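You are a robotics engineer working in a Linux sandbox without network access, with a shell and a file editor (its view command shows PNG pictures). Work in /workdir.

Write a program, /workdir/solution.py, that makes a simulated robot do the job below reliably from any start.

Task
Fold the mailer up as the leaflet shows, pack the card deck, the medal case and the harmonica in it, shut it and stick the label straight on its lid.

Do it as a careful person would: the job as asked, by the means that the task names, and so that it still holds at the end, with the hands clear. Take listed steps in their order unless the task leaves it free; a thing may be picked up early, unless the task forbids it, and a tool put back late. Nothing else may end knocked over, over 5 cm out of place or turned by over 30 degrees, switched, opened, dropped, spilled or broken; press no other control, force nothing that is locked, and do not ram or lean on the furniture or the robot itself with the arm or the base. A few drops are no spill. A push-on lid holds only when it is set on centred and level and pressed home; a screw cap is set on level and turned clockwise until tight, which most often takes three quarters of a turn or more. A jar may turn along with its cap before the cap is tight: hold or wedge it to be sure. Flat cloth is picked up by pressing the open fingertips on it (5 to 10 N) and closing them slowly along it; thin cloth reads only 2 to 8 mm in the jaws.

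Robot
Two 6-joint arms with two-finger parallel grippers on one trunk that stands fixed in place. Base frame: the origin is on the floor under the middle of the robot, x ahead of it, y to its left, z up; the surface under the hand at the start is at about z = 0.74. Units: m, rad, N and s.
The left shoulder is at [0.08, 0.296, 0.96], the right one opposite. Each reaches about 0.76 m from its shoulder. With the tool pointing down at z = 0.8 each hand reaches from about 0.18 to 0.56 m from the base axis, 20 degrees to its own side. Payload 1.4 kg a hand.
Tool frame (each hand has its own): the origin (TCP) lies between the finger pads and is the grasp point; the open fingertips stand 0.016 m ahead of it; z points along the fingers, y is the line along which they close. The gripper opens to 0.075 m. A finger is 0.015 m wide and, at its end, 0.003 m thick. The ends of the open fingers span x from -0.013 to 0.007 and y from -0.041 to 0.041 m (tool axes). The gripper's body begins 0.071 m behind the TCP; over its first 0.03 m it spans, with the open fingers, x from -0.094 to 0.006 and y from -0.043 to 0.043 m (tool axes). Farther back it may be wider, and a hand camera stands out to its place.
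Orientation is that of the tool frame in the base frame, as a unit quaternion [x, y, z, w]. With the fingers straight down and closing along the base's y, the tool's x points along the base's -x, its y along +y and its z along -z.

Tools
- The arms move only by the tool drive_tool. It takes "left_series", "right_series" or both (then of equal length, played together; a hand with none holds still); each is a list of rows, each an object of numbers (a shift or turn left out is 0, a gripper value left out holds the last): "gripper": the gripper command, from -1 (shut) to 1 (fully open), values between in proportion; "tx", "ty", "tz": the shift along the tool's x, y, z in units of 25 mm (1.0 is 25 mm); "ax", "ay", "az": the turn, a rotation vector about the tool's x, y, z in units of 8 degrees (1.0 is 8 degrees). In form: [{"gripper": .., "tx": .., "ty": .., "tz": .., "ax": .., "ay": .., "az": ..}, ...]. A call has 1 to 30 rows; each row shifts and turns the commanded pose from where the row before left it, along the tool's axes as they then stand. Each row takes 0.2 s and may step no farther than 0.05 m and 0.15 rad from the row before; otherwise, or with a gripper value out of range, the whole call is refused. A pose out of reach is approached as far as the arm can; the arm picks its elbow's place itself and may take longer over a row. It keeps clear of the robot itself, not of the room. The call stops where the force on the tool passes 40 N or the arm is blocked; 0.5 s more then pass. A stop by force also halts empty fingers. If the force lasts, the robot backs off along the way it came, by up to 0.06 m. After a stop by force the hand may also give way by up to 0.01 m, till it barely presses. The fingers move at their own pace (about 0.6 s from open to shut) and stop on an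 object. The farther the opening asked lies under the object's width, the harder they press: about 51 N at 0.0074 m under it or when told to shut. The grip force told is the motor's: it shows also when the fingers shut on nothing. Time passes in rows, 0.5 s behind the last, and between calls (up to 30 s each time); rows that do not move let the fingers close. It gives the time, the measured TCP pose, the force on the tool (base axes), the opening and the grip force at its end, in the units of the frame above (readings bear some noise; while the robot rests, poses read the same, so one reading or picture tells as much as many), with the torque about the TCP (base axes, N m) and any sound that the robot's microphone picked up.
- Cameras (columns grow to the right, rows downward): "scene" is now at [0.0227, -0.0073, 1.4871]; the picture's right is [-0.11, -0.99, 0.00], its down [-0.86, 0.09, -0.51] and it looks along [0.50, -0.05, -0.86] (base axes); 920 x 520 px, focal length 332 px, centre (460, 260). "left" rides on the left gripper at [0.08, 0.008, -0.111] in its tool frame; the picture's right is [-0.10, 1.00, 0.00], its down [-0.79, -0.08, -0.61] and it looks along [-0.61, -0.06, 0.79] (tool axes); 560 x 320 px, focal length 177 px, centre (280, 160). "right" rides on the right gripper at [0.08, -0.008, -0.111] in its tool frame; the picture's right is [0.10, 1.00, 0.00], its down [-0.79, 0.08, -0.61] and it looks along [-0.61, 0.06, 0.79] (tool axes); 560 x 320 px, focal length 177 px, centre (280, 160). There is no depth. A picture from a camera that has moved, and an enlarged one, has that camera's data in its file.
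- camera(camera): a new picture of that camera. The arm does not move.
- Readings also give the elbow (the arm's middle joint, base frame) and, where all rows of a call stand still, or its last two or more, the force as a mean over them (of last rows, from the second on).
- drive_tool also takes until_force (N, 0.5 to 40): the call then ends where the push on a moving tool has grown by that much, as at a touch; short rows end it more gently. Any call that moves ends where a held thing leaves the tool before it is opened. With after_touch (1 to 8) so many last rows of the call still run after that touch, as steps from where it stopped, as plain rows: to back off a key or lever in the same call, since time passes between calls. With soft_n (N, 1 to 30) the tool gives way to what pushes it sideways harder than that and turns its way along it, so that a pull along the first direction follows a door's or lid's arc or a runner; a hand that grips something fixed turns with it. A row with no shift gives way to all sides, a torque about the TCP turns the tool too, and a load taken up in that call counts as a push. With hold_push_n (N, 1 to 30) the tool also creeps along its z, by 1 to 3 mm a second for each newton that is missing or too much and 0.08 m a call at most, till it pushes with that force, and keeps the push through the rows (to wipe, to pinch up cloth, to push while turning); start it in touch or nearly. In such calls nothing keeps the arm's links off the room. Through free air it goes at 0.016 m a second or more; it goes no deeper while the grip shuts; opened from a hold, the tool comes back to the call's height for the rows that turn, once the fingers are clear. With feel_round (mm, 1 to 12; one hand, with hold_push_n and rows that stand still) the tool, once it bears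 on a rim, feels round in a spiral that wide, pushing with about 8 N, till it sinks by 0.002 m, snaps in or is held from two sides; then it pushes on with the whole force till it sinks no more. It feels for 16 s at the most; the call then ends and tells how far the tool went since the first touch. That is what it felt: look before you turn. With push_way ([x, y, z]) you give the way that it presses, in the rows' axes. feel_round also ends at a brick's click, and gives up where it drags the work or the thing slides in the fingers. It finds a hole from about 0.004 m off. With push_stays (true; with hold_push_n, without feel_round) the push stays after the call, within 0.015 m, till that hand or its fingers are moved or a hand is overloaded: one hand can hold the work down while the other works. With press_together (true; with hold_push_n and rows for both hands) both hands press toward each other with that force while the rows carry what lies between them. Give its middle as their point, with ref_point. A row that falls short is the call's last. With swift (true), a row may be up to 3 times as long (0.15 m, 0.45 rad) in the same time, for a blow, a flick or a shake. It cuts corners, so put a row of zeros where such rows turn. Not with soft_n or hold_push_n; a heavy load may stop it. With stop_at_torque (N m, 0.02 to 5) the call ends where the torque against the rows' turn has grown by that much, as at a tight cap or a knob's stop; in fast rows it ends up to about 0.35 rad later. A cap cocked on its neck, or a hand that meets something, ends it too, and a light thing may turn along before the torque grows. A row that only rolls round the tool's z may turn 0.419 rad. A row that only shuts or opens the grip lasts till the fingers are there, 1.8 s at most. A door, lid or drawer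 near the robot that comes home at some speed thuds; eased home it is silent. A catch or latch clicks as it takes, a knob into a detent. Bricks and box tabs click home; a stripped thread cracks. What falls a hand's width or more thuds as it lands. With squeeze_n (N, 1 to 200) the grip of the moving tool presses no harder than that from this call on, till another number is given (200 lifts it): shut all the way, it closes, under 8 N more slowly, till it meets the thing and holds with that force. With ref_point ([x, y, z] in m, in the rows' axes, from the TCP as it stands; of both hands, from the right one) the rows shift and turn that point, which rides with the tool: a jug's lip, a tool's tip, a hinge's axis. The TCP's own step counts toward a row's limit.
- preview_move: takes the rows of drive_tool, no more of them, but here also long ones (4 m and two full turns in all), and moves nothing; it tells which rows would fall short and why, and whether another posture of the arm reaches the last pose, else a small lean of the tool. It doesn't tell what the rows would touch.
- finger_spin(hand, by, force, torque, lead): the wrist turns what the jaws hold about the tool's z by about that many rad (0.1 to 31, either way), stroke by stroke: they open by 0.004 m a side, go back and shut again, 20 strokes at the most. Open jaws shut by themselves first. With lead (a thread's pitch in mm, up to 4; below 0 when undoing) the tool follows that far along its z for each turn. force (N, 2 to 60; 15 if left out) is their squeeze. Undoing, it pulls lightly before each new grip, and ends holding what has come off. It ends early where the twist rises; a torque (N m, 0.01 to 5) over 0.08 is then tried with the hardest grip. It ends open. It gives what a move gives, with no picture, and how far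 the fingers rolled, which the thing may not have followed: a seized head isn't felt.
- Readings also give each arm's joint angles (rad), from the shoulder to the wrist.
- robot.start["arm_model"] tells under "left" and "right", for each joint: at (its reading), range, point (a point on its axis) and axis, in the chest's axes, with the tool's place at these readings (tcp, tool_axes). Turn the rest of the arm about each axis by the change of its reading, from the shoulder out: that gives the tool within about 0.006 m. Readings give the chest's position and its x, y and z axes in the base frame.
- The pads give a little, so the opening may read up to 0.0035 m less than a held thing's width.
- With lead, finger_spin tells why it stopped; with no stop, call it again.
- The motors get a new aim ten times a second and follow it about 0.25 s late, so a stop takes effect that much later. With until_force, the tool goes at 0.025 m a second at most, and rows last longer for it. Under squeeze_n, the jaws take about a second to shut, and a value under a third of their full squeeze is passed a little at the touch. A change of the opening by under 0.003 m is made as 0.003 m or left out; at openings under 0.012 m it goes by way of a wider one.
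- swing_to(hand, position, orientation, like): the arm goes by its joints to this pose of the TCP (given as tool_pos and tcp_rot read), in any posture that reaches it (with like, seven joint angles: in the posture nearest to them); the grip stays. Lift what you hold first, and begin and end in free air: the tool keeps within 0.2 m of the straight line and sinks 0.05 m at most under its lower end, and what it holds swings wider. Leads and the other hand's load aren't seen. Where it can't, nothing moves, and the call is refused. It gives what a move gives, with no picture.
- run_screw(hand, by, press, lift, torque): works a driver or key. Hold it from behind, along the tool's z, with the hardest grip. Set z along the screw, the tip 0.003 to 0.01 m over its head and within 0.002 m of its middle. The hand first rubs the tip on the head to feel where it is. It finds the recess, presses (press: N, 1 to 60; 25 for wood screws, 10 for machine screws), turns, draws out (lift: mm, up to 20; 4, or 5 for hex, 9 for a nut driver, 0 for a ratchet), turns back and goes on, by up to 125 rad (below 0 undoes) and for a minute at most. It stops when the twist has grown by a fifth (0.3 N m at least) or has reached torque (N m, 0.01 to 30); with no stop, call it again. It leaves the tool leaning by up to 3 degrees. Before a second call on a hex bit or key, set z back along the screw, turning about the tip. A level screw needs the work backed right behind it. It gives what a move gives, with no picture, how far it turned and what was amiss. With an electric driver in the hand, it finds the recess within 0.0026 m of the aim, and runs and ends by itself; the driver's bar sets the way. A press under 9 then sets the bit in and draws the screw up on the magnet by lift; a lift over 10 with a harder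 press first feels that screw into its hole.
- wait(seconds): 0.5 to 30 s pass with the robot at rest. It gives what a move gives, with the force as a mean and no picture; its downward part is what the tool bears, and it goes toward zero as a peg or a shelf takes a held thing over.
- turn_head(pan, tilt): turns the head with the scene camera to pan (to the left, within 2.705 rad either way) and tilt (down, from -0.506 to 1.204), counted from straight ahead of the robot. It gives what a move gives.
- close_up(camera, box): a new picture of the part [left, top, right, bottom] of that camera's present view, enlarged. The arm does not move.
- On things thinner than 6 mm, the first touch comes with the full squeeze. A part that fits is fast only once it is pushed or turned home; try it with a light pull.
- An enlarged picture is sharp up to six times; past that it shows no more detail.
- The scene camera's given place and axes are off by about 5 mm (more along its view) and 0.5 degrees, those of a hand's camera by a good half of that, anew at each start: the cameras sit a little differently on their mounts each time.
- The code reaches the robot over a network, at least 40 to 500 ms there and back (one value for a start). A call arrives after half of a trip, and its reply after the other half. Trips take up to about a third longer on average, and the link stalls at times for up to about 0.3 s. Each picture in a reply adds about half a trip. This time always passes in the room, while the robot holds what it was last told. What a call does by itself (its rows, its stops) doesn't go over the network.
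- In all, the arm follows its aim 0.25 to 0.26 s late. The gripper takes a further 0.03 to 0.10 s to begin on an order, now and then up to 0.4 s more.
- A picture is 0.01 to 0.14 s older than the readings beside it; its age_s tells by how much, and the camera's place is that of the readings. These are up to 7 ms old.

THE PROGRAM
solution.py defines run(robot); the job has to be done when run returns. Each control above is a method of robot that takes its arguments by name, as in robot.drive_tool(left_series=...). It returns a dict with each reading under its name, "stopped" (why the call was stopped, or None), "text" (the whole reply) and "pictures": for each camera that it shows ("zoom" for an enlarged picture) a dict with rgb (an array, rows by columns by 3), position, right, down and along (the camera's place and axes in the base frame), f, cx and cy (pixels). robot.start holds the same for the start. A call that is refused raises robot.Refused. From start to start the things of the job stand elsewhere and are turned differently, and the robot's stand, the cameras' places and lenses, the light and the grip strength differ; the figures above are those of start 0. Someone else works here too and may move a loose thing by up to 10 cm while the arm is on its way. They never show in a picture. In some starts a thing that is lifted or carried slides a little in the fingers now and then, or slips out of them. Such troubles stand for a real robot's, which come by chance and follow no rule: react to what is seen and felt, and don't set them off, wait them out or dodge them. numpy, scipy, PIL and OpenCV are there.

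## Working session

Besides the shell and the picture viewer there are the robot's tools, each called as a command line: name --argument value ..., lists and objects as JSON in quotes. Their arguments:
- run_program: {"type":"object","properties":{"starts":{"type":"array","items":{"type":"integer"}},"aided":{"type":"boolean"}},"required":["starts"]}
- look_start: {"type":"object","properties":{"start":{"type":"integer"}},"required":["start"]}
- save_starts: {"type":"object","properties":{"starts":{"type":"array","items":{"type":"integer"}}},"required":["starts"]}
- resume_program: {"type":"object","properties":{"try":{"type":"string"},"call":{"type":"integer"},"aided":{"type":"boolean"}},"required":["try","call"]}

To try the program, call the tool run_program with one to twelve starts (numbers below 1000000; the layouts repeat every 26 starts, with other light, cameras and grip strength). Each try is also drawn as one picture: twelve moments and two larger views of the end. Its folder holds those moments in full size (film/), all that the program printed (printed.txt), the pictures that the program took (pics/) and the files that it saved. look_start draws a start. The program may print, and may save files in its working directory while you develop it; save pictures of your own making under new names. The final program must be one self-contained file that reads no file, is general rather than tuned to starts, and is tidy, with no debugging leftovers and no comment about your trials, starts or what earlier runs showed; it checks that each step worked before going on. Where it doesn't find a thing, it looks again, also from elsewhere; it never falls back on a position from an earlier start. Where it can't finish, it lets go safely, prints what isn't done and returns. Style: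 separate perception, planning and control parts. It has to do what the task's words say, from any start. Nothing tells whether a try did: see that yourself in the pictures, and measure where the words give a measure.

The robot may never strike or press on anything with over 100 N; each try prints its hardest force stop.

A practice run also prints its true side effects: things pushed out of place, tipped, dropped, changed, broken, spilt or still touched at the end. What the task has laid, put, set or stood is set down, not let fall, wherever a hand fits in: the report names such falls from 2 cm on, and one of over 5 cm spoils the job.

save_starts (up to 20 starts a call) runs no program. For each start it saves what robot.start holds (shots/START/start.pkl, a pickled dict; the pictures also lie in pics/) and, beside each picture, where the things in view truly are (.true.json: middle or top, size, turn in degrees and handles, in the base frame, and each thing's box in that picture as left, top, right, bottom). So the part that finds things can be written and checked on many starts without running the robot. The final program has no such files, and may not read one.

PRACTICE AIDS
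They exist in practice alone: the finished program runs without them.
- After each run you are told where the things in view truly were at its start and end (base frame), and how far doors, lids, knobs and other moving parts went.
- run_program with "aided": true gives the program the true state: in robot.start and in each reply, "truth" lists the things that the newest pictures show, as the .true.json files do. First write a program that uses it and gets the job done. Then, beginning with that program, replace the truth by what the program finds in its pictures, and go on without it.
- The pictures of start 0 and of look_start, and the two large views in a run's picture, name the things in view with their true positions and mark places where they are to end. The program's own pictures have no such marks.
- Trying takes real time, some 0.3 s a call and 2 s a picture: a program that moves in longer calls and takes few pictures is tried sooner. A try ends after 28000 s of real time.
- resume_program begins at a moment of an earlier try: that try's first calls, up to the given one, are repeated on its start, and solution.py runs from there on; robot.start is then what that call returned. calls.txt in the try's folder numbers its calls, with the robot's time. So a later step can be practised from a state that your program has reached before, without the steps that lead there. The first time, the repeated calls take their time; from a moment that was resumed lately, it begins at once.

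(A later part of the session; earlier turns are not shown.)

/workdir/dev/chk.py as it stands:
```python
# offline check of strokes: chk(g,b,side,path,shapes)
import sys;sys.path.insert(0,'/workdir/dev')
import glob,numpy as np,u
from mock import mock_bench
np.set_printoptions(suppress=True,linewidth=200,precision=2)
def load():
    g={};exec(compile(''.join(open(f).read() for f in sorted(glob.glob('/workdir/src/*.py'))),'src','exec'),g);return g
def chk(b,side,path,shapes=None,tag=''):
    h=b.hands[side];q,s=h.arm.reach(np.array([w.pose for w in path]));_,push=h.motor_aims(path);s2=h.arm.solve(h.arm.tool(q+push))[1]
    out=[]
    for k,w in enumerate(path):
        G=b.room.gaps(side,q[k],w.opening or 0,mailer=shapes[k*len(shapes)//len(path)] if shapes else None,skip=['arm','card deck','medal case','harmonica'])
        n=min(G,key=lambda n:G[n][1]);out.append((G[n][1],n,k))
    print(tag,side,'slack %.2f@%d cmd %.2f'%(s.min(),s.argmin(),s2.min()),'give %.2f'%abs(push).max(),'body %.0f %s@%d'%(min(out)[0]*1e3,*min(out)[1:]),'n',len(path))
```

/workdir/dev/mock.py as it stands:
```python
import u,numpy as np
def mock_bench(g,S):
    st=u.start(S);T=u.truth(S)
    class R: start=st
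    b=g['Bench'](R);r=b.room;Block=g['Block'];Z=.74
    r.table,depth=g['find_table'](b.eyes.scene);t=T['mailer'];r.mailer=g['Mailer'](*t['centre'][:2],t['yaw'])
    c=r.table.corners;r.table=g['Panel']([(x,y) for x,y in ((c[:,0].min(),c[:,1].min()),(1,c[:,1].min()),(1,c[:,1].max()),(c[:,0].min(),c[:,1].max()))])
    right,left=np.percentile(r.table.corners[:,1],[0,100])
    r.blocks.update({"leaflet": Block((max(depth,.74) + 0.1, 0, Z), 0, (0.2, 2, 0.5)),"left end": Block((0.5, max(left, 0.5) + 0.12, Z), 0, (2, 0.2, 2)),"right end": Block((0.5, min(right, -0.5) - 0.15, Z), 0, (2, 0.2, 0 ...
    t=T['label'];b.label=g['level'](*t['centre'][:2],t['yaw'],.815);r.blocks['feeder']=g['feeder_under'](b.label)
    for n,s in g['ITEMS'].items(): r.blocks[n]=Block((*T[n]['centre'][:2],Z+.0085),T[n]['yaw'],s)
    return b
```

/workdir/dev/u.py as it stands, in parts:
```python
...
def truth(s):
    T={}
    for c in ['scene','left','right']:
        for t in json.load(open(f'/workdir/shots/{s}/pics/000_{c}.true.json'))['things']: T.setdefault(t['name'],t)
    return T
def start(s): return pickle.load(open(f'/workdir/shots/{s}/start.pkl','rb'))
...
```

```bash
cd /workdir; cat src/d1_view.py src/d2_track.py src/d5_eyes.py
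```

```text
# ======================================================================
# Perception: pictures
# ======================================================================

class View:
    """A picture and its camera, with the pixels sorted by colour."""

    def __init__(self, picture, correction=np.eye(4), tint=None):
        axes = Rotation.from_matrix(np.transpose([picture[name] for name in ("right", "down", "along")])).as_matrix()
        self.stated = frame(axes, picture["position"])
        self.pose = correction @ self.stated
        self.f, self.centre = picture["f"], np.array([picture["cx"], picture["cy"]]) - 0.5
        self.size = np.array(picture["rgb"].shape[1::-1])
        logs = np.log(cv2.GaussianBlur(picture["rgb"].astype(np.float32), (0, 0), 0.8) + 6)
        self.light = logs[..., 1]
        chroma = logs[..., ::2] - logs[..., 1:2]
        self.tint = self.table_tint(chroma) if tint is None else tint
        self.red, self.blue = np.moveaxis(chroma - self.tint.astype(np.float32), -1, 0)
        self.cardness = np.clip((self.red - 0.04) / 0.2, 0, 1)
        self.table = (np.abs(self.red) < 0.06) & (self.blue < 0.1) & (self.blue > -0.6)
        brownish = (self.red > 0.17) & (self.red < 0.4 - 0.15 * self.blue) & (self.blue < -0.07)
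        ground = self.light[(self.table & (self.blue < 0.05)) | brownish]
        self.ground_light = np.median(ground if len(ground) else self.light)
        # Card gets more yellow in the shade; the grey hands do not.
        self.card = brownish & (self.ground_light - self.light < 0.42 - 1.25 * self.blue)

    @property
    def eye(self):
        return self.pose[:3, 3]

    def table_tint(self, chroma):
        """The table's colour: of the two common hues where the table must be, the card's is the redder."""
        spots = np.stack(np.meshgrid(np.arange(0.3, 0.7, 0.008), np.arange(-0.55, 0.55, 0.008), TABLE_Z), -1)
        values, light = (self.sample(image, spots.reshape(-1, 3), np.nan) for image in (chroma, self.light))
        values = values[(values.sum(1) < -0.1) & (light > np.nanpercentile(np.r_[light, 0], 80) - 0.6)]
        if len(values) < 50:
            return np.zeros(2)
        support = np.sum(np.all(np.abs(values[::5, None] - values) < [0.02, 0.05], axis=-1), axis=1)
        least_red = values[::5][support > support.max() / 5, 0].min()
        return np.median(values[values[:, 0] < least_red + 0.1], axis=0)

    def pixels(self, points):
        local = (points - self.eye) @ self.pose[:3, :3]
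        return self.centre + self.f * local[..., :2] / np.maximum(local[..., 2:], 1e-4)

    def rays(self, pixels):
        local = np.concatenate([(pixels - self.centre) / self.f, np.ones_like(pixels[..., :1])], -1)
        return local @ self.pose[:3, :3].T

    def at_height(self, pixels, z):
        rays = self.rays(np.asarray(pixels, float))
        return self.eye + rays * ((z - self.eye[2]) / np.minimum(rays[..., 2:], -1e-3))

    def sample(self, image, points, outside=0):
        """The image's values where the points show in it."""
        pixels = np.clip(self.pixels(points), -9, 9999).astype(np.float32).reshape(-1, 2)
        grid = np.resize(pixels, (len(pixels) // 512 + 1, 512, 2))
        values = cv2.remap(image.astype(np.float32, copy=False), grid, None, cv2.INTER_LINEAR,
                           borderValue=(outside,) * 4)
        return values.reshape(-1, *image.shape[2:])[:len(pixels)].reshape(points.shape[:-1] + image.shape[2:])

    def scale(self, point):
        """Pixels to a metre at a point's distance."""
        return self.f / np.linalg.norm(point - self.eye)

    def known(self, width):
        """Pixels that show card or table and are at least `width` pixels away from anything else."""
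        plain = cv2.morphologyEx((self.card | self.table).astype(np.uint8), cv2.MORPH_CLOSE, disc(width))
        return cv2.erode(plain, disc(width)).astype(np.float32)


def disc(radius):
    return cv2.getStructuringElement(cv2.MORPH_ELLIPSE, (2 * round(radius) + 1,) * 2)


def peaks(profiles, offsets):
    """Where each profile peaks, near peaks being preferred, and how high."""
    index = np.clip(np.argmax(profiles * (1 - 0.5 * (offsets / offsets[-1]) ** 2), axis=1), 1, len(offsets) - 2)
    before, top, after = (profiles[np.arange(len(index)), index + k] for k in (-1, 0, 1))
    shift = np.clip((before - after) / np.minimum(2 * (before - 2 * top + after), -1e-9), -1, 1)
    return offsets[index] + shift * (offsets[1] - offsets[0]), np.where((top >= before) & (top >= after), top, 0)


def robust_step(rates, misses, weights, softness, pull, spread):
    """Least-squares change of some numbers that minds outliers little; the prior wants the change `pull`."""
    change = np.zeros(len(spread))
    for _ in range(4):
        trust = weights / (1 + ((misses - rates @ change) / softness) ** 2)
        information = rates.T * trust @ rates + np.diag(spread ** -2.0)
        change = np.linalg.solve(information, rates.T @ (trust * misses) + pull / spread ** 2)
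    return change, information


# ======================================================================
# Perception: the shape of the mailer
# ======================================================================

PANEL_CORNERS = np.array([panel.corners[np.minimum(np.arange(8), len(panel.corners) - 1)] for panel in PANELS.values()])


def lineage(name):
    return [name] + lineage(PANELS[name].parent) if name else []


FINE_SPREAD = np.array([0.004, 0.004, 2.5] + [6] * len(CREASES))
LEAST = np.array([-np.inf] * 3 + [{None: 0, "base": -3}.get(PANELS[name].parent, -45) for name in CREASES])
CARRIES = np.array([[crease in lineage(name) for crease in CREASES] for name in PANELS])


def stacked_frames(numbers):
    return np.stack(list(Mailer.of(numbers).frames().values()), -3)


def nearness(frames, eye, rays):
    """For rays from the eye, one over the multiple of the ray at which it first meets the card; else 0."""
    corners = place(frames, PANEL_CORNERS) - eye
    heights = dot(corners[..., 0, :], frames[..., :3, 2])[..., None] + 1e-9
    sides = np.cross(corners, np.roll(corners, -1, -2)) * np.sign(heights)[..., None]
    planes = np.concatenate([(frames[..., :3, 2] / heights)[..., None, :], sides], -2).swapaxes(-2, -3)
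    planes = planes.reshape(*planes.shape[:-3], -1, 3).astype(np.float32)
    values = planes @ np.swapaxes(rays, -1, -2).astype(np.float32)
    values = values.reshape(*values.shape[:-2], 9, len(PANELS), -1)
    return np.where(values[..., 1:, :, :].min(-3) >= 0, values[..., 0, :, :], 0).max(-2)


class Evidence:
    """What one view says about the mailer: where edges run, and where card or table shows."""

    def __init__(self, view, middle):
        self.view = view
        millimetre = float(view.scale(middle)) / 1000
        blur = max(0.8 * millimetre, 0.8)
        known = view.known(max(2.5 * millimetre, 2.5))
        tensor = 0
        for image, gain in ((view.light, 1.0), (view.cardness, 0.4)):
            smooth = cv2.GaussianBlur(image, (0, 0), blur) * gain * 2.5 * blur
            dx, dy = (cv2.Sobel(smooth, cv2.CV_32F, *order) / 8 for order in ((1, 0), (0, 1)))
            tensor = tensor + np.dstack([dx * dx, dx * dy, dy * dy]) * known[..., None]
        self.sharp = np.dstack([cv2.GaussianBlur(tensor, (0, 0), blur), known])
        capped = tensor / (1 + (tensor[..., :1] + tensor[..., 2:]) / 0.04)
        self.soft = np.dstack([cv2.GaussianBlur(capped, (0, 0), 3 * blur) * 2, known])
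        self.cell = max(round(7 * millimetre), 4)
        step = max(round(10 * millimetre), 8)
        rows, columns = np.nonzero((view.card | view.table)[::step, ::step] & (known[::step, ::step] > 0))
        rays = view.rays(np.c_[columns, rows] * float(step))
        near = np.linalg.norm(np.cross(unit(rays), middle - view.eye), axis=1) < 0.33
        self.rays, self.is_card = rays[near], view.card[rows * step, columns * step][near]

    def rims(self, frames):
        """The rims' points, the ways across them, how much each one counts and how well its flutes show."""
        T = frames[..., RIM.panel, :3, :]
        points, along, out = ((T[..., :3] @ v[..., None])[..., 0] for v in (RIM.points, RIM.along, RIM.out))
        points, normal = points + T[..., 3], T[..., 2]
        toward = unit(self.view.eye - points)
        face_only = (dot(out, toward) < 0) | ~RIM.cut
        points = points + normal * (face_only * np.sign(dot(normal, toward)) * CARD / 2)[..., None]
        rays = points - self.view.eye
        seen = nearness(frames, self.view.eye, rays) < 1 + 0.004 / np.linalg.norm(rays, axis=-1)
        across = np.cross(along, toward)
        weights = np.linalg.norm(across, axis=-1) * seen * np.where(RIM.cut, 1, 0.5) * RIM.plain
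        return points, unit(across), weights, np.where(face_only, 0, np.clip(3 * dot(out, toward), 0, 1))

    def contrast(self, tensor, points, across):
        """The step in brightness or colour across the rims, and whether the picture tells."""
        n = unit(self.view.pixels(points + 0.001 * across) - self.view.pixels(points))
        xx, xy, yy, known = np.moveaxis(self.view.sample(tensor, points), -1, 0)
        return np.sqrt(np.maximum(xx * n[..., 0] ** 2 + 2 * xy * n[..., 0] * n[..., 1] + yy * n[..., 1] ** 2, 0)), known

    def wrong_pixels(self, frames):
        return np.sum((nearness(frames, self.view.eye, self.rays) > 0) != self.is_card, axis=-1)

    def score(self, frames, tensor):
        """How well each of a stack of shapes explains the view; a bit of an edge earns its credit only once."""
        points, across, weights, fluted = self.rims(frames)
        step, known = self.contrast(tensor, points, across)
        merit = weights * known * (0.8 + 0.7 * fluted) * (np.tanh(step / (0.13 + 0.17 * fluted)) - 0.4)
        cells = (np.clip(self.view.pixels(points), 0, self.view.size) // self.cell).astype(int)
        credit = np.zeros((len(frames), *(self.view.size // self.cell + 1)))
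        np.maximum.at(credit, (np.arange(len(frames))[:, None], cells[..., 0], cells[..., 1]), merit)
        return credit.sum((1, 2)) + np.minimum(merit, 0).sum(1) - self.wrong_pixels(frames)

    def edges(self, mailer, frames, reach):
        """Rates of the rims' places by the mailer's numbers, how far off the edges lie, and their weights."""
        points, across, weights, _ = self.rims(frames)
        keep = weights > 0.1
        points, across, weights = points[keep], across[keep], weights[keep]
        offsets = np.linspace(-reach, reach, 21)
        step, known = self.contrast(self.sharp, points[:, None] + offsets[:, None] * across[:, None], across[:, None])
        misses, heights = peaks(step, offsets)
        axes = np.array([EZ] + [T[:3, :3] @ PANELS[name].axis for name, T in zip(CREASES, frames)])
        pivots = np.array([mailer.pose[:3, 3]] + [place(T, PANELS[name].hinge) for name, T in zip(CREASES, frames)])
        turns = dot(np.cross(axes, points[:, None] - pivots), across[:, None]) * np.radians(1)
        turns[:, 1:] *= CARRIES[RIM.panel[keep]]
        return np.c_[across[:, :2], turns], misses, weights * known[:, 10] * np.clip((heights - 0.04) / 0.1, 0, 1)


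def settle(evidence, numbers, expected, spread):
    """Pull the mailer's rims onto the nearest edges."""
    for reach in (0.009, 0.007, 0.005, 0.004, 0.003, 0.003):
        found = [e.edges(Mailer.of(numbers), stacked_frames(numbers), reach) for e in evidence]
        rates, misses, weights = (np.concatenate(column) for column in zip(*found))
        change, _ = robust_step(rates, misses, weights / 0.002 ** 2, reach / 3, expected - numbers, spread)
        numbers = np.maximum(numbers + change, LEAST)
    return numbers


def fit_mailer(views, mailer, spread, former):
    """The shape that best explains the views, and the share of the card that it gets wrong in the first.

    It is sought near an expected shape, and near the former one in case a crease has not moved."""
    evidence = [Evidence(view, mailer.point(0, 0, 0.04)) for view in views]
    expected = mailer.numbers()
    random = np.random.default_rng(0)

    def scores(numbers, kind):
        frames = stacked_frames(numbers)
        penalty = np.sum(np.log1p(((numbers - expected) / spread) ** 2), axis=-1)
        return sum(e.score(frames, getattr(e, kind)) for e in evidence) - 1.5 * penalty

    def distinct(pool, count):
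        kept = []
        for numbers in pool:
            if len(kept) < count and all(np.any(np.abs(numbers - other) > FINE_SPREAD) for other in kept):
                kept.append(numbers)
        return np.array(kept)

    loose = spread > FINE_SPREAD
    best = np.r_[[expected, former.numbers()], np.where(np.eye(len(spread), dtype=bool)[loose], former.numbers(), expected)]
    for turn in range(6 if loose.any() else 0):
        parents = best[(len(best) * random.random(40 + 20 * loose.sum()) ** 2).astype(int)]
        fresh = expected + spread * random.normal(size=parents.shape)
        nudged = parents + spread * random.normal(size=parents.shape) * 0.6 ** turn / 2
        redraw = random.random(parents.shape) < (1.3 / loose.sum() if turn else 1)
        pool = np.maximum(np.r_[best, np.where(loose, np.where(redraw, fresh, nudged), parents)], LEAST)
        best = distinct(pool[np.argsort(-scores(pool, "soft"))], 8)
    fits = np.array([settle(evidence, numbers, expected, spread) for numbers in distinct([expected, former.numbers(), *best], 8)])
    numbers = fits[np.argmax(scores(fits, "sharp"))]
    return Mailer.of(numbers), evidence[0].wrong_pixels(stacked_frames(numbers)) / max(1, evidence[0].is_card.sum())


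# ======================================================================
# Perception: the cameras
# ======================================================================

class Eyes:
    """Takes pictures, and keeps what is known about the cameras."""

    def __init__(self, robot, hands):
        self.robot, self.hands = robot, hands
        first = {name: View(picture) for name, picture in robot.start["pictures"].items()}
        self.tints = {name: view.tint for name, view in first.items()}
        self.mounts = {side: inverse(hands[side].read_pose) @ first[side].stated for side in SIDES}
        self.scene = first["scene"]
        self.scene_correction = np.eye(4)

    def overview(self):
        picture = self.robot.camera(camera="scene")["pictures"]["scene"]
        self.scene = View(picture, self.scene_correction, self.tints["scene"])
        return self.scene

    def close_up(self, points, border):
        """An enlarged view from the head that holds the points and a border (m) around them."""
        size, pixels = self.scene.size, self.scene.pixels(np.reshape(points, (-1, 3)))
        extent = np.ptp(pixels, axis=0) + 2 * border * self.scene.scale(np.reshape(points, (-1, 3)).mean(0))
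        extent = size * np.clip(np.max(extent / size), 1 / 7, 1)
        corner = np.clip((pixels.min(0) + pixels.max(0) - extent) / 2, 0, size - extent)
        reply = self.robot.close_up(camera="scene", box=np.r_[corner, corner + extent].astype(int).tolist())
        return View(reply["pictures"]["zoom"], self.scene_correction, self.tints["scene"])

    def from_hand(self, side):
        hand = self.hands[side]
        correction = camera_correction(hand.arm, hand.q, self.mounts[side], hand.arm.errors)
        picture = self.robot.camera(camera=side)["pictures"][side]
        return View(picture, correction, self.tints[side])
```

```bash
cd /workdir/dev; cat > q40.py <<'E'
from chk import *
g=load()
for S in range(0,46):
    st=u.start(S);T=u.truth(S)
    v=g['View'](st['pictures']['scene'])
    L,s=g['find_feeder'](v,(0.47,0),(0.33,0.68))
    t=T.get('label')
    if t is None: print(S,'not in view %.2f'%s);continue
    e=np.linalg.norm(L[:2,3]-t['centre'][:2])*1e3;a=g['wrap'](g['yaw_of'](L)-t['yaw'])
    print(S,'s%.2f e%.0f a%.0f'%(s,e,a),'BAD' if s>.5 and (e>25 or abs(a)>10) else '',end=' | ')
E
timeout 500 python3 q40.py; cd ..; dev/mk dbg+t2
```

```text
0 s0.58 e5 a1  | 1 s0.20 e12 a2  | 2 s0.63 e6 a-0  | 3 s0.56 e14 a-2  | 4 s0.00 e250 a-104  | 5 s0.00 e222 a120  | 6 s0.72 e16 a-0  | 7 s0.65 e9 a2  | 8 s0.08 e277 a-46  | 9 s0.74 e12 a-0  | 10 s0.00 e9 a179  | 11 s0.00 e404 a52  | 12 s0.48 e466 a-94  | 13 s0.69 e10 a0  | 14 s0.34 e7 a2  | 15 s0.29 e8 a1  | 16 s0.68 e14 a-0  | 17 s0.00 e336 a62  | 18 s0.80 e12 a-0  | 19 s0.40 e6 a-0  | 20 s0.71 e17 a-1  | 21 s0.03 e352 a154  | 22 s0.75 e7 a-0  | 23 s0.70 e1 a-0  | 24 s0.00 e535 a88  | 25 s0.80 e3 a0  | 26 s0.80 e6 a0  | 27 s0.73 e7 a-1  | 28 s0.53 e11 a-0  | 29 s0.59 e1 a1  | 30 s0.00 e266 a-102  | 31 s0.00 e483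 a125  | 32 s0.72 e15 a-0  | 33 s0.73 e9 a0  | 34 s0.05 e7 a2  | 35 s0.04 e11 a-1  | 36 s0.71 e7 a1  | 37 s0.03 e202 a-75  | 38 s0.00 e526 a94  | 39 s0.00 e11 a-180  | 40 s0.00 e612 a88  | 41 s0.39 e6 a0  | 42 s0.73 e6 a-0  | 43 s0.60 e10 a0  | 44 s0.80 e6 a-2  | 45 s0.00 e286 a58  | 
```

run_program --starts '[0,4,8,10,16,21,2,3,7,17,19,25]' --aided true

```text
start 0: the program ran to its end; ended at 1545 s after 659 calls; force stops 0; side effects: none; picture: runs/083_start0/film.png
truly, at the start (base frame, m): mailer middle [0.507, 0.155, 0.741], turned -164.0 degrees; card deck middle [0.408, 0.357, 0.748], turned -161.0 degrees; mailer inside top [0.508, 0.151, 0.743], turned -164.0 degrees; medal case middle [0.61, 0.402, 0.748], turned -10.0 degrees; harmonica middle [0.438, -0.406, 0.748], turned -82.0 degrees; label middle [0.487, -0.242, 0.815], turned -114.0 degrees; mailer right front ear middle [0.364, 0.212, 0.741], turned to -0.0 degrees (shut 90.0, open 0.0); mailer right outer wall middle [0.377, 0.118, 0.741], turned to -0.0 degrees (shut 90.0, open 0.0); mailer front wall middle [0.481, 0.247, 0.741], turned to 0.0 degrees (shut 90.0, open 0.0); mailer right wall top middle [0.339, 0.107, 0.741], turned to 0.0 degrees (shut 90.0, open 0.0); mailer right lid wing middle [0.449, -0.058, 0.741], turned to 0.0 degrees (shut 90.0, open 0.0); mailer right inner wall middle [0.301, 0.096, 0.741], turned to -0.0 degrees (shut 90.0, open 0.0); mailer right back ear middle [0.416, 0.031, 0.741], turned to 0.0 degrees (shut 90.0, open 0.0); label feeder middle [0.522, -0.258, 0.777], turned -114.0 degrees; mailer left front ear middle [0.598, 0.279, 0.741], turned to -0.0 degrees (shut 90.0, open 0.0); mailer lid middle [0.559, -0.027, 0.741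], turned to -0.0 degrees (shut 90.0, open 0.0)
truly, at the end (base frame, m): mailer middle [0.411, 0.09, 0.741], turned -100.0 degrees; card deck middle [0.397, 0.439, 0.748], turned 162.0 degrees; mailer inside top [0.415, 0.089, 0.743], turned -100.0 degrees; medal case middle [0.537, 0.44, 0.748], turned 17.0 degrees; harmonica middle [0.438, -0.406, 0.748], turned -82.0 degrees; label middle [0.487, -0.242, 0.815], turned -114.0 degrees; mailer left front ear middle [0.369, 0.221, 0.776], turned to -0.7 degrees (shut 90.0, open 0.0); mailer left inner wall middle [0.447, 0.301, 0.742], turned to 0.0 degrees (shut 90.0, open 0.0); mailer left wall top middle [0.441, 0.262, 0.742], turned to 0.0 degrees (shut 90.0, open 0.0); mailer left outer wall middle [0.434, 0.223, 0.742], turned to 0.1 degrees (shut 90.0, open 0.0); mailer front wall middle [0.349, 0.101, 0.777], turned to 83.4 degrees (shut 90.0, open 0.0); mailer left lid wing middle [0.506, 0.19, 0.871], turned to 1.2 degrees (shut 90.0, open 0.0); mailer right inner wall middle [0.375, -0.121, 0.742], turned to 0.0 degrees (shut 90.0, open 0.0); mailer left back ear middle [0.496, 0.199, 0.776], turned to -3.0 degrees (shut 90.0, open 0.0); label feeder middle [0.522, -0.258, 0.777], turned -114.0 degrees; mailer right wall top middle [0.381, -0.082, 0.742], turned to -0.0 degrees (shut 90.0, open 0.0)
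truly, parts that move: mailer right front ear turns from 90 (shut) to 0 (open) degrees: -0 at the start, -9.6 to 145.9 on the way, 86.7 at the end; mailer right outer wall turns from 90 (shut) to 0 (open) degrees: -0 at the start, -0.1 to 0.9 on the way, 0 at the end; mailer front wall turns from 90 (shut) to 0 (open) degrees: 0 at the start, 0 to 139.7 on the way, 83.4 at the end; mailer right wall top turns from 90 (shut) to 0 (open) degrees: 0 at the start, -0.1 to 0.1 on the way, -0 at the end; mailer right lid wing turns from 90 (shut) to 0 (open) degrees: 0 at the start, -0.7 to 0 on the way, -0.6 at the end; mailer right inner wall turns from 90 (shut) to 0 (open) degrees: -0 at the start, -0 to 0.1 on the way, 0 at the end; mailer right back ear turns from 90 (shut) to 0 (open) degrees: 0 at the start, -15.7 to 141 on the way, 83.8 at the end; mailer left front ear turns from 90 (shut) to 0 (open) degrees: -0 at the start, -9.6 to 0.1 on the way, -0.7 at the end
GAVE UP 6 the right side does not roll

start 4: the program ran to its end; ended at 739 s after 316 calls; force stops 0; side effects: keepsake box front is still touched; keepsake box left inner is still touched; picture: runs/083_start4/film.png
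truly, at the start (base frame, m): mailer middle [0.27, -0.22, 0.741], turned -108.0 degrees; card deck middle [0.49, 0.131, 0.748], turned -155.0 degrees; mailer inside top [0.274, -0.221, 0.743], turned -108.0 degrees; medal case middle [0.257, 0.167, 0.748], turned 31.0 degrees; harmonica middle [0.351, -0.524, 0.748], turned -121.0 degrees; label middle [0.482, -0.506, 0.815], turned -87.0 degrees; mailer right back ear middle [0.323, -0.364, 0.741], turned to 0.0 degrees (shut 90.0, open 0.0); mailer right outer wall middle [0.229, -0.348, 0.741], turned to -0.0 degrees (shut 90.0, open 0.0); mailer right wall top middle [0.216, -0.386, 0.741], turned to 0.0 degrees (shut 90.0, open 0.0); mailer right lid wing middle [0.415, -0.387, 0.741], turned to 0.0 degrees (shut 90.0, open 0.0); mailer right inner wall middle [0.204, -0.424, 0.741], turned to 0.0 degrees (shut 90.0, open 0.0); mailer back wall middle [0.361, -0.249, 0.741], turned to -0.0 degrees (shut 90.0, open 0.0); mailer lid middle [0.451, -0.278, 0.741], turned to -0.0 degrees (shut 90.0, open 0.0); label feeder middle [0.52, -0.504, 0.777], turned -87.0 degrees; mailer front wall middle [0.18, -0.191, 0.741], turned to -0.0 degrees (shut 90.0, open 0.0); mailer tuck flap middle [0.537, -0.306, 0.741], turned to -0.0 degrees (shut 90.0, open 0.0)
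truly, at the end (base frame, m): mailer middle [0.345, 0.365, 0.843], turned 9.0 degrees; mailer inside top [0.346, 0.367, 0.839], turned 9.0 degrees; medal case middle [0.301, 0.364, 0.748], turned 62.0 degrees; harmonica middle [0.351, -0.524, 0.748], turned -121.0 degrees; label middle [0.482, -0.506, 0.815], turned -87.0 degrees; mailer front wall middle [0.322, 0.356, 0.934], turned to 0.3 degrees (shut 90.0, open 0.0); mailer left front ear middle [0.206, 0.338, 0.902], turned to -1.4 degrees (shut 90.0, open 0.0); mailer left outer wall middle [0.216, 0.346, 0.808], turned to 1.2 degrees (shut 90.0, open 0.0); mailer right front ear middle [0.41, 0.396, 0.96], turned to 86.5 degrees (shut 90.0, open 0.0); mailer left wall top middle [0.178, 0.343, 0.798], turned to 37.8 degrees (shut 90.0, open 0.0); mailer left inner wall middle [0.175, 0.381, 0.801], turned to 60.0 degrees (shut 90.0, open 0.0); mailer back wall middle [0.355, 0.407, 0.781], turned to 79.0 degrees (shut 90.0, open 0.0); mailer left back ear middle [0.239, 0.388, 0.75], turned to 1.8 degrees (shut 90.0, open 0.0); mailer right outer wall middle [0.474, 0.384, 0.878], turned to -0.8 degrees (shut 90.0, open 0.0); mailer right back ear middle [0.448, 0.423, 0.832], turned to 69.2 degrees (shut 90.0, open 0.0); mailer left lid wing middle [0.233, 0.483, 0.75], turned to 2.3 degrees (shut 90.0, open 0.0)
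truly, parts that move: mailer right back ear turns from 90 (shut) to 0 (open) degrees: 0 at the start, -2.2 to 137.9 on the way, 69.2 at the end; mailer right outer wall turns from 90 (shut) to 0 (open) degrees: -0 at the start, -0.9 to 0.7 on the way, -0.8 at the end; mailer right wall top turns from 90 (shut) to 0 (open) degrees: 0 at the start, -0.1 to 0 on the way, -0.1 at the end; mailer right lid wing turns from 90 (shut) to 0 (open) degrees: 0 at the start, 0 to 2.7 on the way, 0.2 at the end; mailer right inner wall turns from 90 (shut) to 0 (open) degrees: 0 at the start, 0 to 0.1 on the way, 0.1 at the end; mailer back wall turns from 90 (shut) to 0 (open) degrees: -0 at the start, -0 to 143.3 on the way, 79 at the end; mailer lid turns from 90 (shut) to 0 (open) degrees: -0 at the start, -2 to 14.2 on the way, 9.4 at the end; mailer front wall turns from 90 (shut) to 0 (open) degrees: -0 at the start, -55.3 to 138.7 on the way, 0.3 at the end
GAVE UP 6 the mailer does not lie as it should

start 8: the program ran to its end; ended at 769 s after 357 calls; force stops 0; side effects: none; picture: runs/083_start8/film.png
truly, at the start (base frame, m): mailer middle [0.441, 0.104, 0.741], turned 129.0 degrees; card deck middle [0.432, 0.477, 0.748], turned -61.0 degrees; mailer inside top [0.438, 0.101, 0.743], turned 129.0 degrees; medal case middle [0.425, 0.328, 0.748], turned 180.0 degrees; harmonica middle [0.363, -0.325, 0.748], turned 55.0 degrees; label middle [0.567, -0.25, 0.815], turned -86.0 degrees; mailer left lid wing middle [0.366, -0.104, 0.741], turned to 0.0 degrees (shut 90.0, open 0.0); mailer right wall top middle [0.331, 0.24, 0.741], turned to 0.0 degrees (shut 90.0, open 0.0); mailer right inner wall middle [0.306, 0.27, 0.741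], turned to 0.0 degrees (shut 90.0, open 0.0); mailer right outer wall middle [0.356, 0.209, 0.741], turned to -0.0 degrees (shut 90.0, open 0.0); mailer lid middle [0.294, -0.015, 0.741], turned to -0.0 degrees (shut 90.0, open 0.0); mailer tuck flap middle [0.224, -0.072, 0.741], turned to -0.0 degrees (shut 90.0, open 0.0); mailer right back ear middle [0.291, 0.139, 0.741], turned to 0.0 degrees (shut 90.0, open 0.0); mailer left back ear middle [0.444, -0.05, 0.741], turned to 0.0 degrees (shut 90.0, open 0.0); mailer right front ear middle [0.438, 0.257, 0.741], turned to -0.0 degrees (shut 90.0, open 0.0); mailer back wall middle [0.367, 0.044, 0.741], turned to -0.0 degrees (shut 90.0, open 0.0)
truly, at the end (base frame, m): mailer middle [0.463, 0.463, 0.815], turned 29.0 degrees; card deck middle [0.431, 0.477, 0.748], turned -61.0 degrees; medal case middle [0.51, 0.428, 0.748], turned 154.0 degrees; harmonica middle [0.363, -0.325, 0.748], turned 55.0 degrees; label middle [0.567, -0.25, 0.815], turned -86.0 degrees; mailer left inner wall middle [0.272, 0.371, 0.819], turned to 0.4 degrees (shut 90.0, open 0.0); mailer left front ear middle [0.372, 0.377, 0.904], turned to -0.9 degrees (shut 90.0, open 0.0); mailer left wall top middle [0.311, 0.378, 0.815], turned to 20.1 degrees (shut 90.0, open 0.0); mailer left outer wall middle [0.346, 0.396, 0.815], turned to -0.4 degrees (shut 90.0, open 0.0); mailer left back ear middle [0.332, 0.448, 0.759], turned to 0.6 degrees (shut 90.0, open 0.0); mailer front wall middle [0.478, 0.437, 0.906], turned to -5.5 degrees (shut 90.0, open 0.0); mailer left lid wing middle [0.292, 0.534, 0.757], turned to 1.0 degrees (shut 90.0, open 0.0); mailer back wall middle [0.437, 0.509, 0.758], turned to 73.9 degrees (shut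 90.0, open 0.0); mailer lid middle [0.391, 0.591, 0.757], turned to -2.0 degrees (shut 90.0, open 0.0); mailer right front ear middle [0.551, 0.507, 0.914], turned to 83.2 degrees (shut 90.0, open 0.0); mailer right back ear middle [0.527, 0.558, 0.784], turned to 74.9 degrees (shut 90.0, open 0.0)
truly, parts that move: mailer left lid wing turns from 90 (shut) to 0 (open) degrees: 0 at the start, 0 to 3.8 on the way, 1 at the end; mailer right wall top turns from 90 (shut) to 0 (open) degrees: 0 at the start, -0.1 to 0.2 on the way, -0.1 at the end; mailer right inner wall turns from 90 (shut) to 0 (open) degrees: 0 at the start, 0 to 0.1 on the way, 0.1 at the end; mailer right outer wall turns from 90 (shut) to 0 (open) degrees: -0 at the start, -0 to 0.5 on the way, 0.5 at the end; mailer lid turns from 90 (shut) to 0 (open) degrees: -0 at the start, -2 to 14.9 on the way, -2 at the end; mailer tuck flap turns from 90 (shut) to 0 (open) degrees: -0 at the start, -0 to 1.1 on the way, 1.1 at the end; mailer right back ear turns from 90 (shut) to 0 (open) degrees: 0 at the start, -13 to 141.7 on the way, 74.9 at the end; mailer left back ear turns from 90 (shut) to 0 (open) degrees: 0 at the start, -13 to 0.6 on the way, 0.6 at the end
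GAVE UP 6 the mailer does not lie as it should

start 10: the program ran to its end; ended at 810 s after 348 calls; force stops 0; side effects: keepsake cards on the floor; picture: runs/083_start10/film.png
truly, at the start (base frame, m): mailer middle [0.313, 0.141, 0.741], turned -116.0 degrees; card deck middle [0.241, 0.377, 0.748], turned -27.0 degrees; mailer inside top [0.316, 0.139, 0.743], turned -116.0 degrees; medal case middle [0.514, 0.393, 0.748], turned -79.0 degrees; harmonica middle [0.342, -0.233, 0.748], turned 99.0 degrees; label middle [0.448, -0.198, 0.815], turned -107.0 degrees; mailer right outer wall middle [0.254, 0.019, 0.741], turned to -0.0 degrees (shut 90.0, open 0.0); mailer right wall top middle [0.236, -0.017, 0.741], turned to 0.0 degrees (shut 90.0, open 0.0); mailer left inner wall middle [0.407, 0.333, 0.741], turned to 0.0 degrees (shut 90.0, open 0.0); mailer right inner wall middle [0.219, -0.052, 0.741], turned to 0.0 degrees (shut 90.0, open 0.0); mailer left wall top middle [0.389, 0.298, 0.741], turned to 0.0 degrees (shut 90.0, open 0.0); mailer right back ear middle [0.344, -0.01, 0.741], turned to 0.0 degrees (shut 90.0, open 0.0); mailer left front ear middle [0.281, 0.291, 0.741], turned to -0.0 degrees (shut 90.0, open 0.0); mailer left outer wall middle [0.372, 0.262, 0.741], turned to -0.0 degrees (shut 90.0, open 0.0); mailer right front ear middle [0.175, 0.073, 0.741], turned to -0.0 degrees (shut 90.0, open 0.0); mailer back wall middle [0.399, 0.099, 0.741], turned to -0.0 degrees (shut 90.0, open 0.0)
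truly, at the end (base frame, m): mailer middle [0.451, 0.716, 0.226], turned 8.0 degrees; medal case middle [0.506, 0.485, 0.748], turned 22.0 degrees; harmonica middle [0.342, -0.233, 0.748], turned 99.0 degrees; label middle [0.448, -0.198, 0.815], turned -107.0 degrees; label feeder middle [0.485, -0.209, 0.777], turned -107.0 degrees
truly, parts that move: mailer right outer wall turns from 90 (shut) to 0 (open) degrees: -0 at the start, -1.2 to 0.6 on the way, -0.3 at the end; mailer right wall top turns from 90 (shut) to 0 (open) degrees: 0 at the start, -0.1 to 0.4 on the way, 0.4 at the end; mailer left inner wall turns from 90 (shut) to 0 (open) degrees: 0 at the start, 0 to 10.1 on the way, 2.1 at the end; mailer right inner wall turns from 90 (shut) to 0 (open) degrees: 0 at the start, 0 to 0.3 on the way, 0.3 at the end; mailer left wall top turns from 90 (shut) to 0 (open) degrees: 0 at the start, 0 to 116.7 on the way, 68.6 at the end; mailer right back ear turns from 90 (shut) to 0 (open) degrees: 0 at the start, -5.5 to 140.4 on the way, 82.8 at the end; mailer left front ear turns from 90 (shut) to 0 (open) degrees: -0 at the start, -9.1 to 4.4 on the way, 0.3 at the end; mailer left outer wall turns from 90 (shut) to 0 (open) degrees: -0 at the start, -0 to 7.8 on the way, 0 at the end
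GAVE UP 6 the mailer does not lie as it should

start 16: the program ran to its end; ended at 645 s after 304 calls; force stops 0; side effects: keepsake box front is still touched; keepsake box left roll is still touched; keepsake box left inner is still touched; picture: runs/083_start16/film.png
truly, at the start (base frame, m): mailer middle [0.419, -0.098, 0.741], turned 19.0 degrees; card deck middle [0.498, 0.299, 0.748], turned 123.0 degrees; mailer inside top [0.418, -0.094, 0.743], turned 19.0 degrees; medal case middle [0.372, 0.259, 0.748], turned -137.0 degrees; harmonica middle [0.256, -0.374, 0.748], turned -60.0 degrees; label middle [0.348, -0.394, 0.815], turned -72.0 degrees; mailer left front ear middle [0.334, -0.226, 0.741], turned to -0.0 degrees (shut 90.0, open 0.0); mailer left outer wall middle [0.291, -0.141, 0.741], turned to -0.0 degrees (shut 90.0, open 0.0); mailer left wall top middle [0.253, -0.154, 0.741], turned to 0.0 degrees (shut 90.0, open 0.0); mailer front wall middle [0.449, -0.188, 0.741], turned to 0.0 degrees (shut 90.0, open 0.0); mailer left inner wall middle [0.216, -0.167, 0.741], turned to 0.0 degrees (shut 90.0, open 0.0); label feeder middle [0.384, -0.382, 0.777], turned -72.0 degrees; mailer left lid wing middle [0.25, 0.045, 0.741], turned to 0.0 degrees (shut 90.0, open 0.0); mailer lid middle [0.358, 0.082, 0.741], turned to -0.0 degrees (shut 90.0, open 0.0); mailer left back ear middle [0.274, -0.048, 0.741], turned to 0.0 degrees (shut 90.0, open 0.0); mailer tuck flap middle [0.329, 0.167, 0.741], turned to -0.0 degrees (shut 90.0, open 0.0)
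truly, at the end (base frame, m): mailer middle [0.339, 0.353, 0.827], turned 9.0 degrees; card deck middle [0.495, 0.347, 0.748], turned 159.0 degrees; mailer inside top [0.339, 0.355, 0.824], turned 9.0 degrees; medal case middle [0.317, 0.335, 0.748], turned -143.0 degrees; harmonica middle [0.256, -0.374, 0.748], turned -60.0 degrees; label middle [0.348, -0.394, 0.815], turned -72.0 degrees; mailer front wall middle [0.322, 0.337, 0.919], turned to 8.5 degrees (shut 90.0, open 0.0); mailer left front ear middle [0.204, 0.318, 0.893], turned to -1.4 degrees (shut 90.0, open 0.0); mailer left outer wall middle [0.208, 0.334, 0.8], turned to 2.3 degrees (shut 90.0, open 0.0); mailer right front ear middle [0.411, 0.378, 0.939], turned to 85.9 degrees (shut 90.0, open 0.0); mailer back wall middle [0.343, 0.403, 0.769], turned to 76.4 degrees (shut 90.0, open 0.0); mailer left back ear middle [0.226, 0.383, 0.745], turned to 1.4 degrees (shut 90.0, open 0.0); label feeder middle [0.384, -0.382, 0.777], turned -72.0 degrees; mailer right outer wall middle [0.469, 0.373, 0.855], turned to -0.5 degrees (shut 90.0, open 0.0); mailer right back ear middle [0.435, 0.416, 0.815], turned to 78.5 degrees (shut 90.0, open 0.0); mailer left lid wing middle [0.219, 0.478, 0.743], turned to 1.3 degrees (shut 90.0, open 0.0)
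truly, parts that move: mailer left front ear turns from 90 (shut) to 0 (open) degrees: -0 at the start, -5.9 to -0 on the way, -1.4 at the end; mailer left outer wall turns from 90 (shut) to 0 (open) degrees: -0 at the start, -1.1 to 2.3 on the way, 2.3 at the end; mailer left wall top turns from 90 (shut) to 0 (open) degrees: 0 at the start, 0 to 93.3 on the way, 84.3 at the end; mailer front wall turns from 90 (shut) to 0 (open) degrees: 0 at the start, -44.6 to 137.9 on the way, 8.5 at the end; mailer left inner wall turns from 90 (shut) to 0 (open) degrees: 0 at the start, 0 to 24.2 on the way, 14.3 at the end; mailer left lid wing turns from 90 (shut) to 0 (open) degrees: 0 at the start, 0 to 4.1 on the way, 1.3 at the end; mailer lid turns from 90 (shut) to 0 (open) degrees: -0 at the start, -1.8 to 14.3 on the way, -0.3 at the end; mailer left back ear turns from 90 (shut) to 0 (open) degrees: 0 at the start, -14.6 to 1.4 on the way, 1.4 at the end
GAVE UP 6 the mailer does not lie as it should

start 21: the program ran to its end; ended at 1117 s after 450 calls; force stops 0; side effects: none; picture: runs/083_start21/film.png
truly, at the start (base frame, m): mailer middle [0.46, 0.095, 0.741], turned -49.0 degrees; card deck middle [0.373, 0.538, 0.748], turned -80.0 degrees; mailer inside top [0.464, 0.098, 0.743], turned -49.0 degrees; medal case middle [0.519, 0.434, 0.748], turned 175.0 degrees; harmonica middle [0.351, -0.31, 0.748], turned -46.0 degrees; label middle [0.622, -0.178, 0.815], turned -99.0 degrees; mailer front wall middle [0.389, 0.033, 0.741], turned to 0.0 degrees (shut 90.0, open 0.0); mailer left front ear middle [0.31, 0.125, 0.741], turned to -0.0 degrees (shut 90.0, open 0.0); mailer left inner wall middle [0.32, 0.257, 0.741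], turned to 0.0 degrees (shut 90.0, open 0.0); mailer left wall top middle [0.345, 0.227, 0.741], turned to 0.0 degrees (shut 90.0, open 0.0); mailer left outer wall middle [0.372, 0.197, 0.741], turned to -0.0 degrees (shut 90.0, open 0.0); mailer right front ear middle [0.469, -0.058, 0.741], turned to -0.0 degrees (shut 90.0, open 0.0); mailer left back ear middle [0.452, 0.249, 0.741], turned to 0.0 degrees (shut 90.0, open 0.0); mailer right outer wall middle [0.549, -0.006, 0.741], turned to -0.0 degrees (shut 90.0, open 0.0); mailer left lid wing middle [0.528, 0.306, 0.741], turned to 0.0 degrees (shut 90.0, open 0.0); mailer back wall middle [0.533, 0.158, 0.741], turned to -0.0 degrees (shut 90.0, open 0.0)
truly, at the end (base frame, m): mailer middle [0.466, -0.004, 0.741], turned -99.0 degrees; mailer inside top [0.469, -0.004, 0.743], turned -99.0 degrees; medal case middle [0.519, 0.434, 0.748], turned 175.0 degrees; harmonica middle [0.351, -0.31, 0.748], turned -46.0 degrees; label middle [0.622, -0.178, 0.815], turned -99.0 degrees; mailer right wall top middle [0.441, -0.157, 0.792], turned to 31.0 degrees (shut 90.0, open 0.0); mailer left front ear middle [0.422, 0.126, 0.776], turned to -0.8 degrees (shut 90.0, open 0.0); mailer right inner wall middle [0.446, -0.129, 0.817], turned to 71.5 degrees (shut 90.0, open 0.0); mailer right front ear middle [0.414, -0.093, 0.78], turned to 85.6 degrees (shut 90.0, open 0.0); mailer right outer wall middle [0.446, -0.128, 0.765], turned to 40.6 degrees (shut 90.0, open 0.0); mailer left inner wall middle [0.499, 0.208, 0.742], turned to 0.0 degrees (shut 90.0, open 0.0); mailer left wall top middle [0.493, 0.169, 0.742], turned to 0.0 degrees (shut 90.0, open 0.0); mailer right lid wing middle [0.525, -0.129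, 0.87], turned to -0.9 degrees (shut 90.0, open 0.0); mailer left outer wall middle [0.487, 0.13, 0.741], turned to -0.0 degrees (shut 90.0, open 0.0); mailer right back ear middle [0.49, -0.107, 0.781], turned to 83.2 degrees (shut 90.0, open 0.0); mailer front wall middle [0.403, 0.006, 0.777], turned to 82.8 degrees (shut 90.0, open 0.0)
truly, parts that move: mailer front wall turns from 90 (shut) to 0 (open) degrees: 0 at the start, 0 to 138.9 on the way, 82.8 at the end; mailer left front ear turns from 90 (shut) to 0 (open) degrees: -0 at the start, -7.9 to -0 on the way, -0.8 at the end; mailer left inner wall turns from 90 (shut) to 0 (open) degrees: 0 at the start, 0 to 0 on the way, 0 at the end; mailer left wall top turns from 90 (shut) to 0 (open) degrees: 0 at the start, 0 to 0 on the way, 0 at the end; mailer left outer wall turns from 90 (shut) to 0 (open) degrees: -0 at the start, -0 to 0.7 on the way, -0 at the end; mailer right front ear turns from 90 (shut) to 0 (open) degrees: -0 at the start, -7.9 to 144.1 on the way, 85.6 at the end; mailer left back ear turns from 90 (shut) to 0 (open) degrees: 0 at the start, -12.5 to 0 on the way, -0.7 at the end; mailer right outer wall turns from 90 (shut) to 0 (open) degrees: -0 at the start, -0.1 to 91.7 on the way, 40.6 at the end
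GAVE UP 6 the jaws have missed the card

start 2: the program ran to its end; ended at 1506 s after 565 calls; force stops 0; side effects: none; picture: runs/083_start2/film.png
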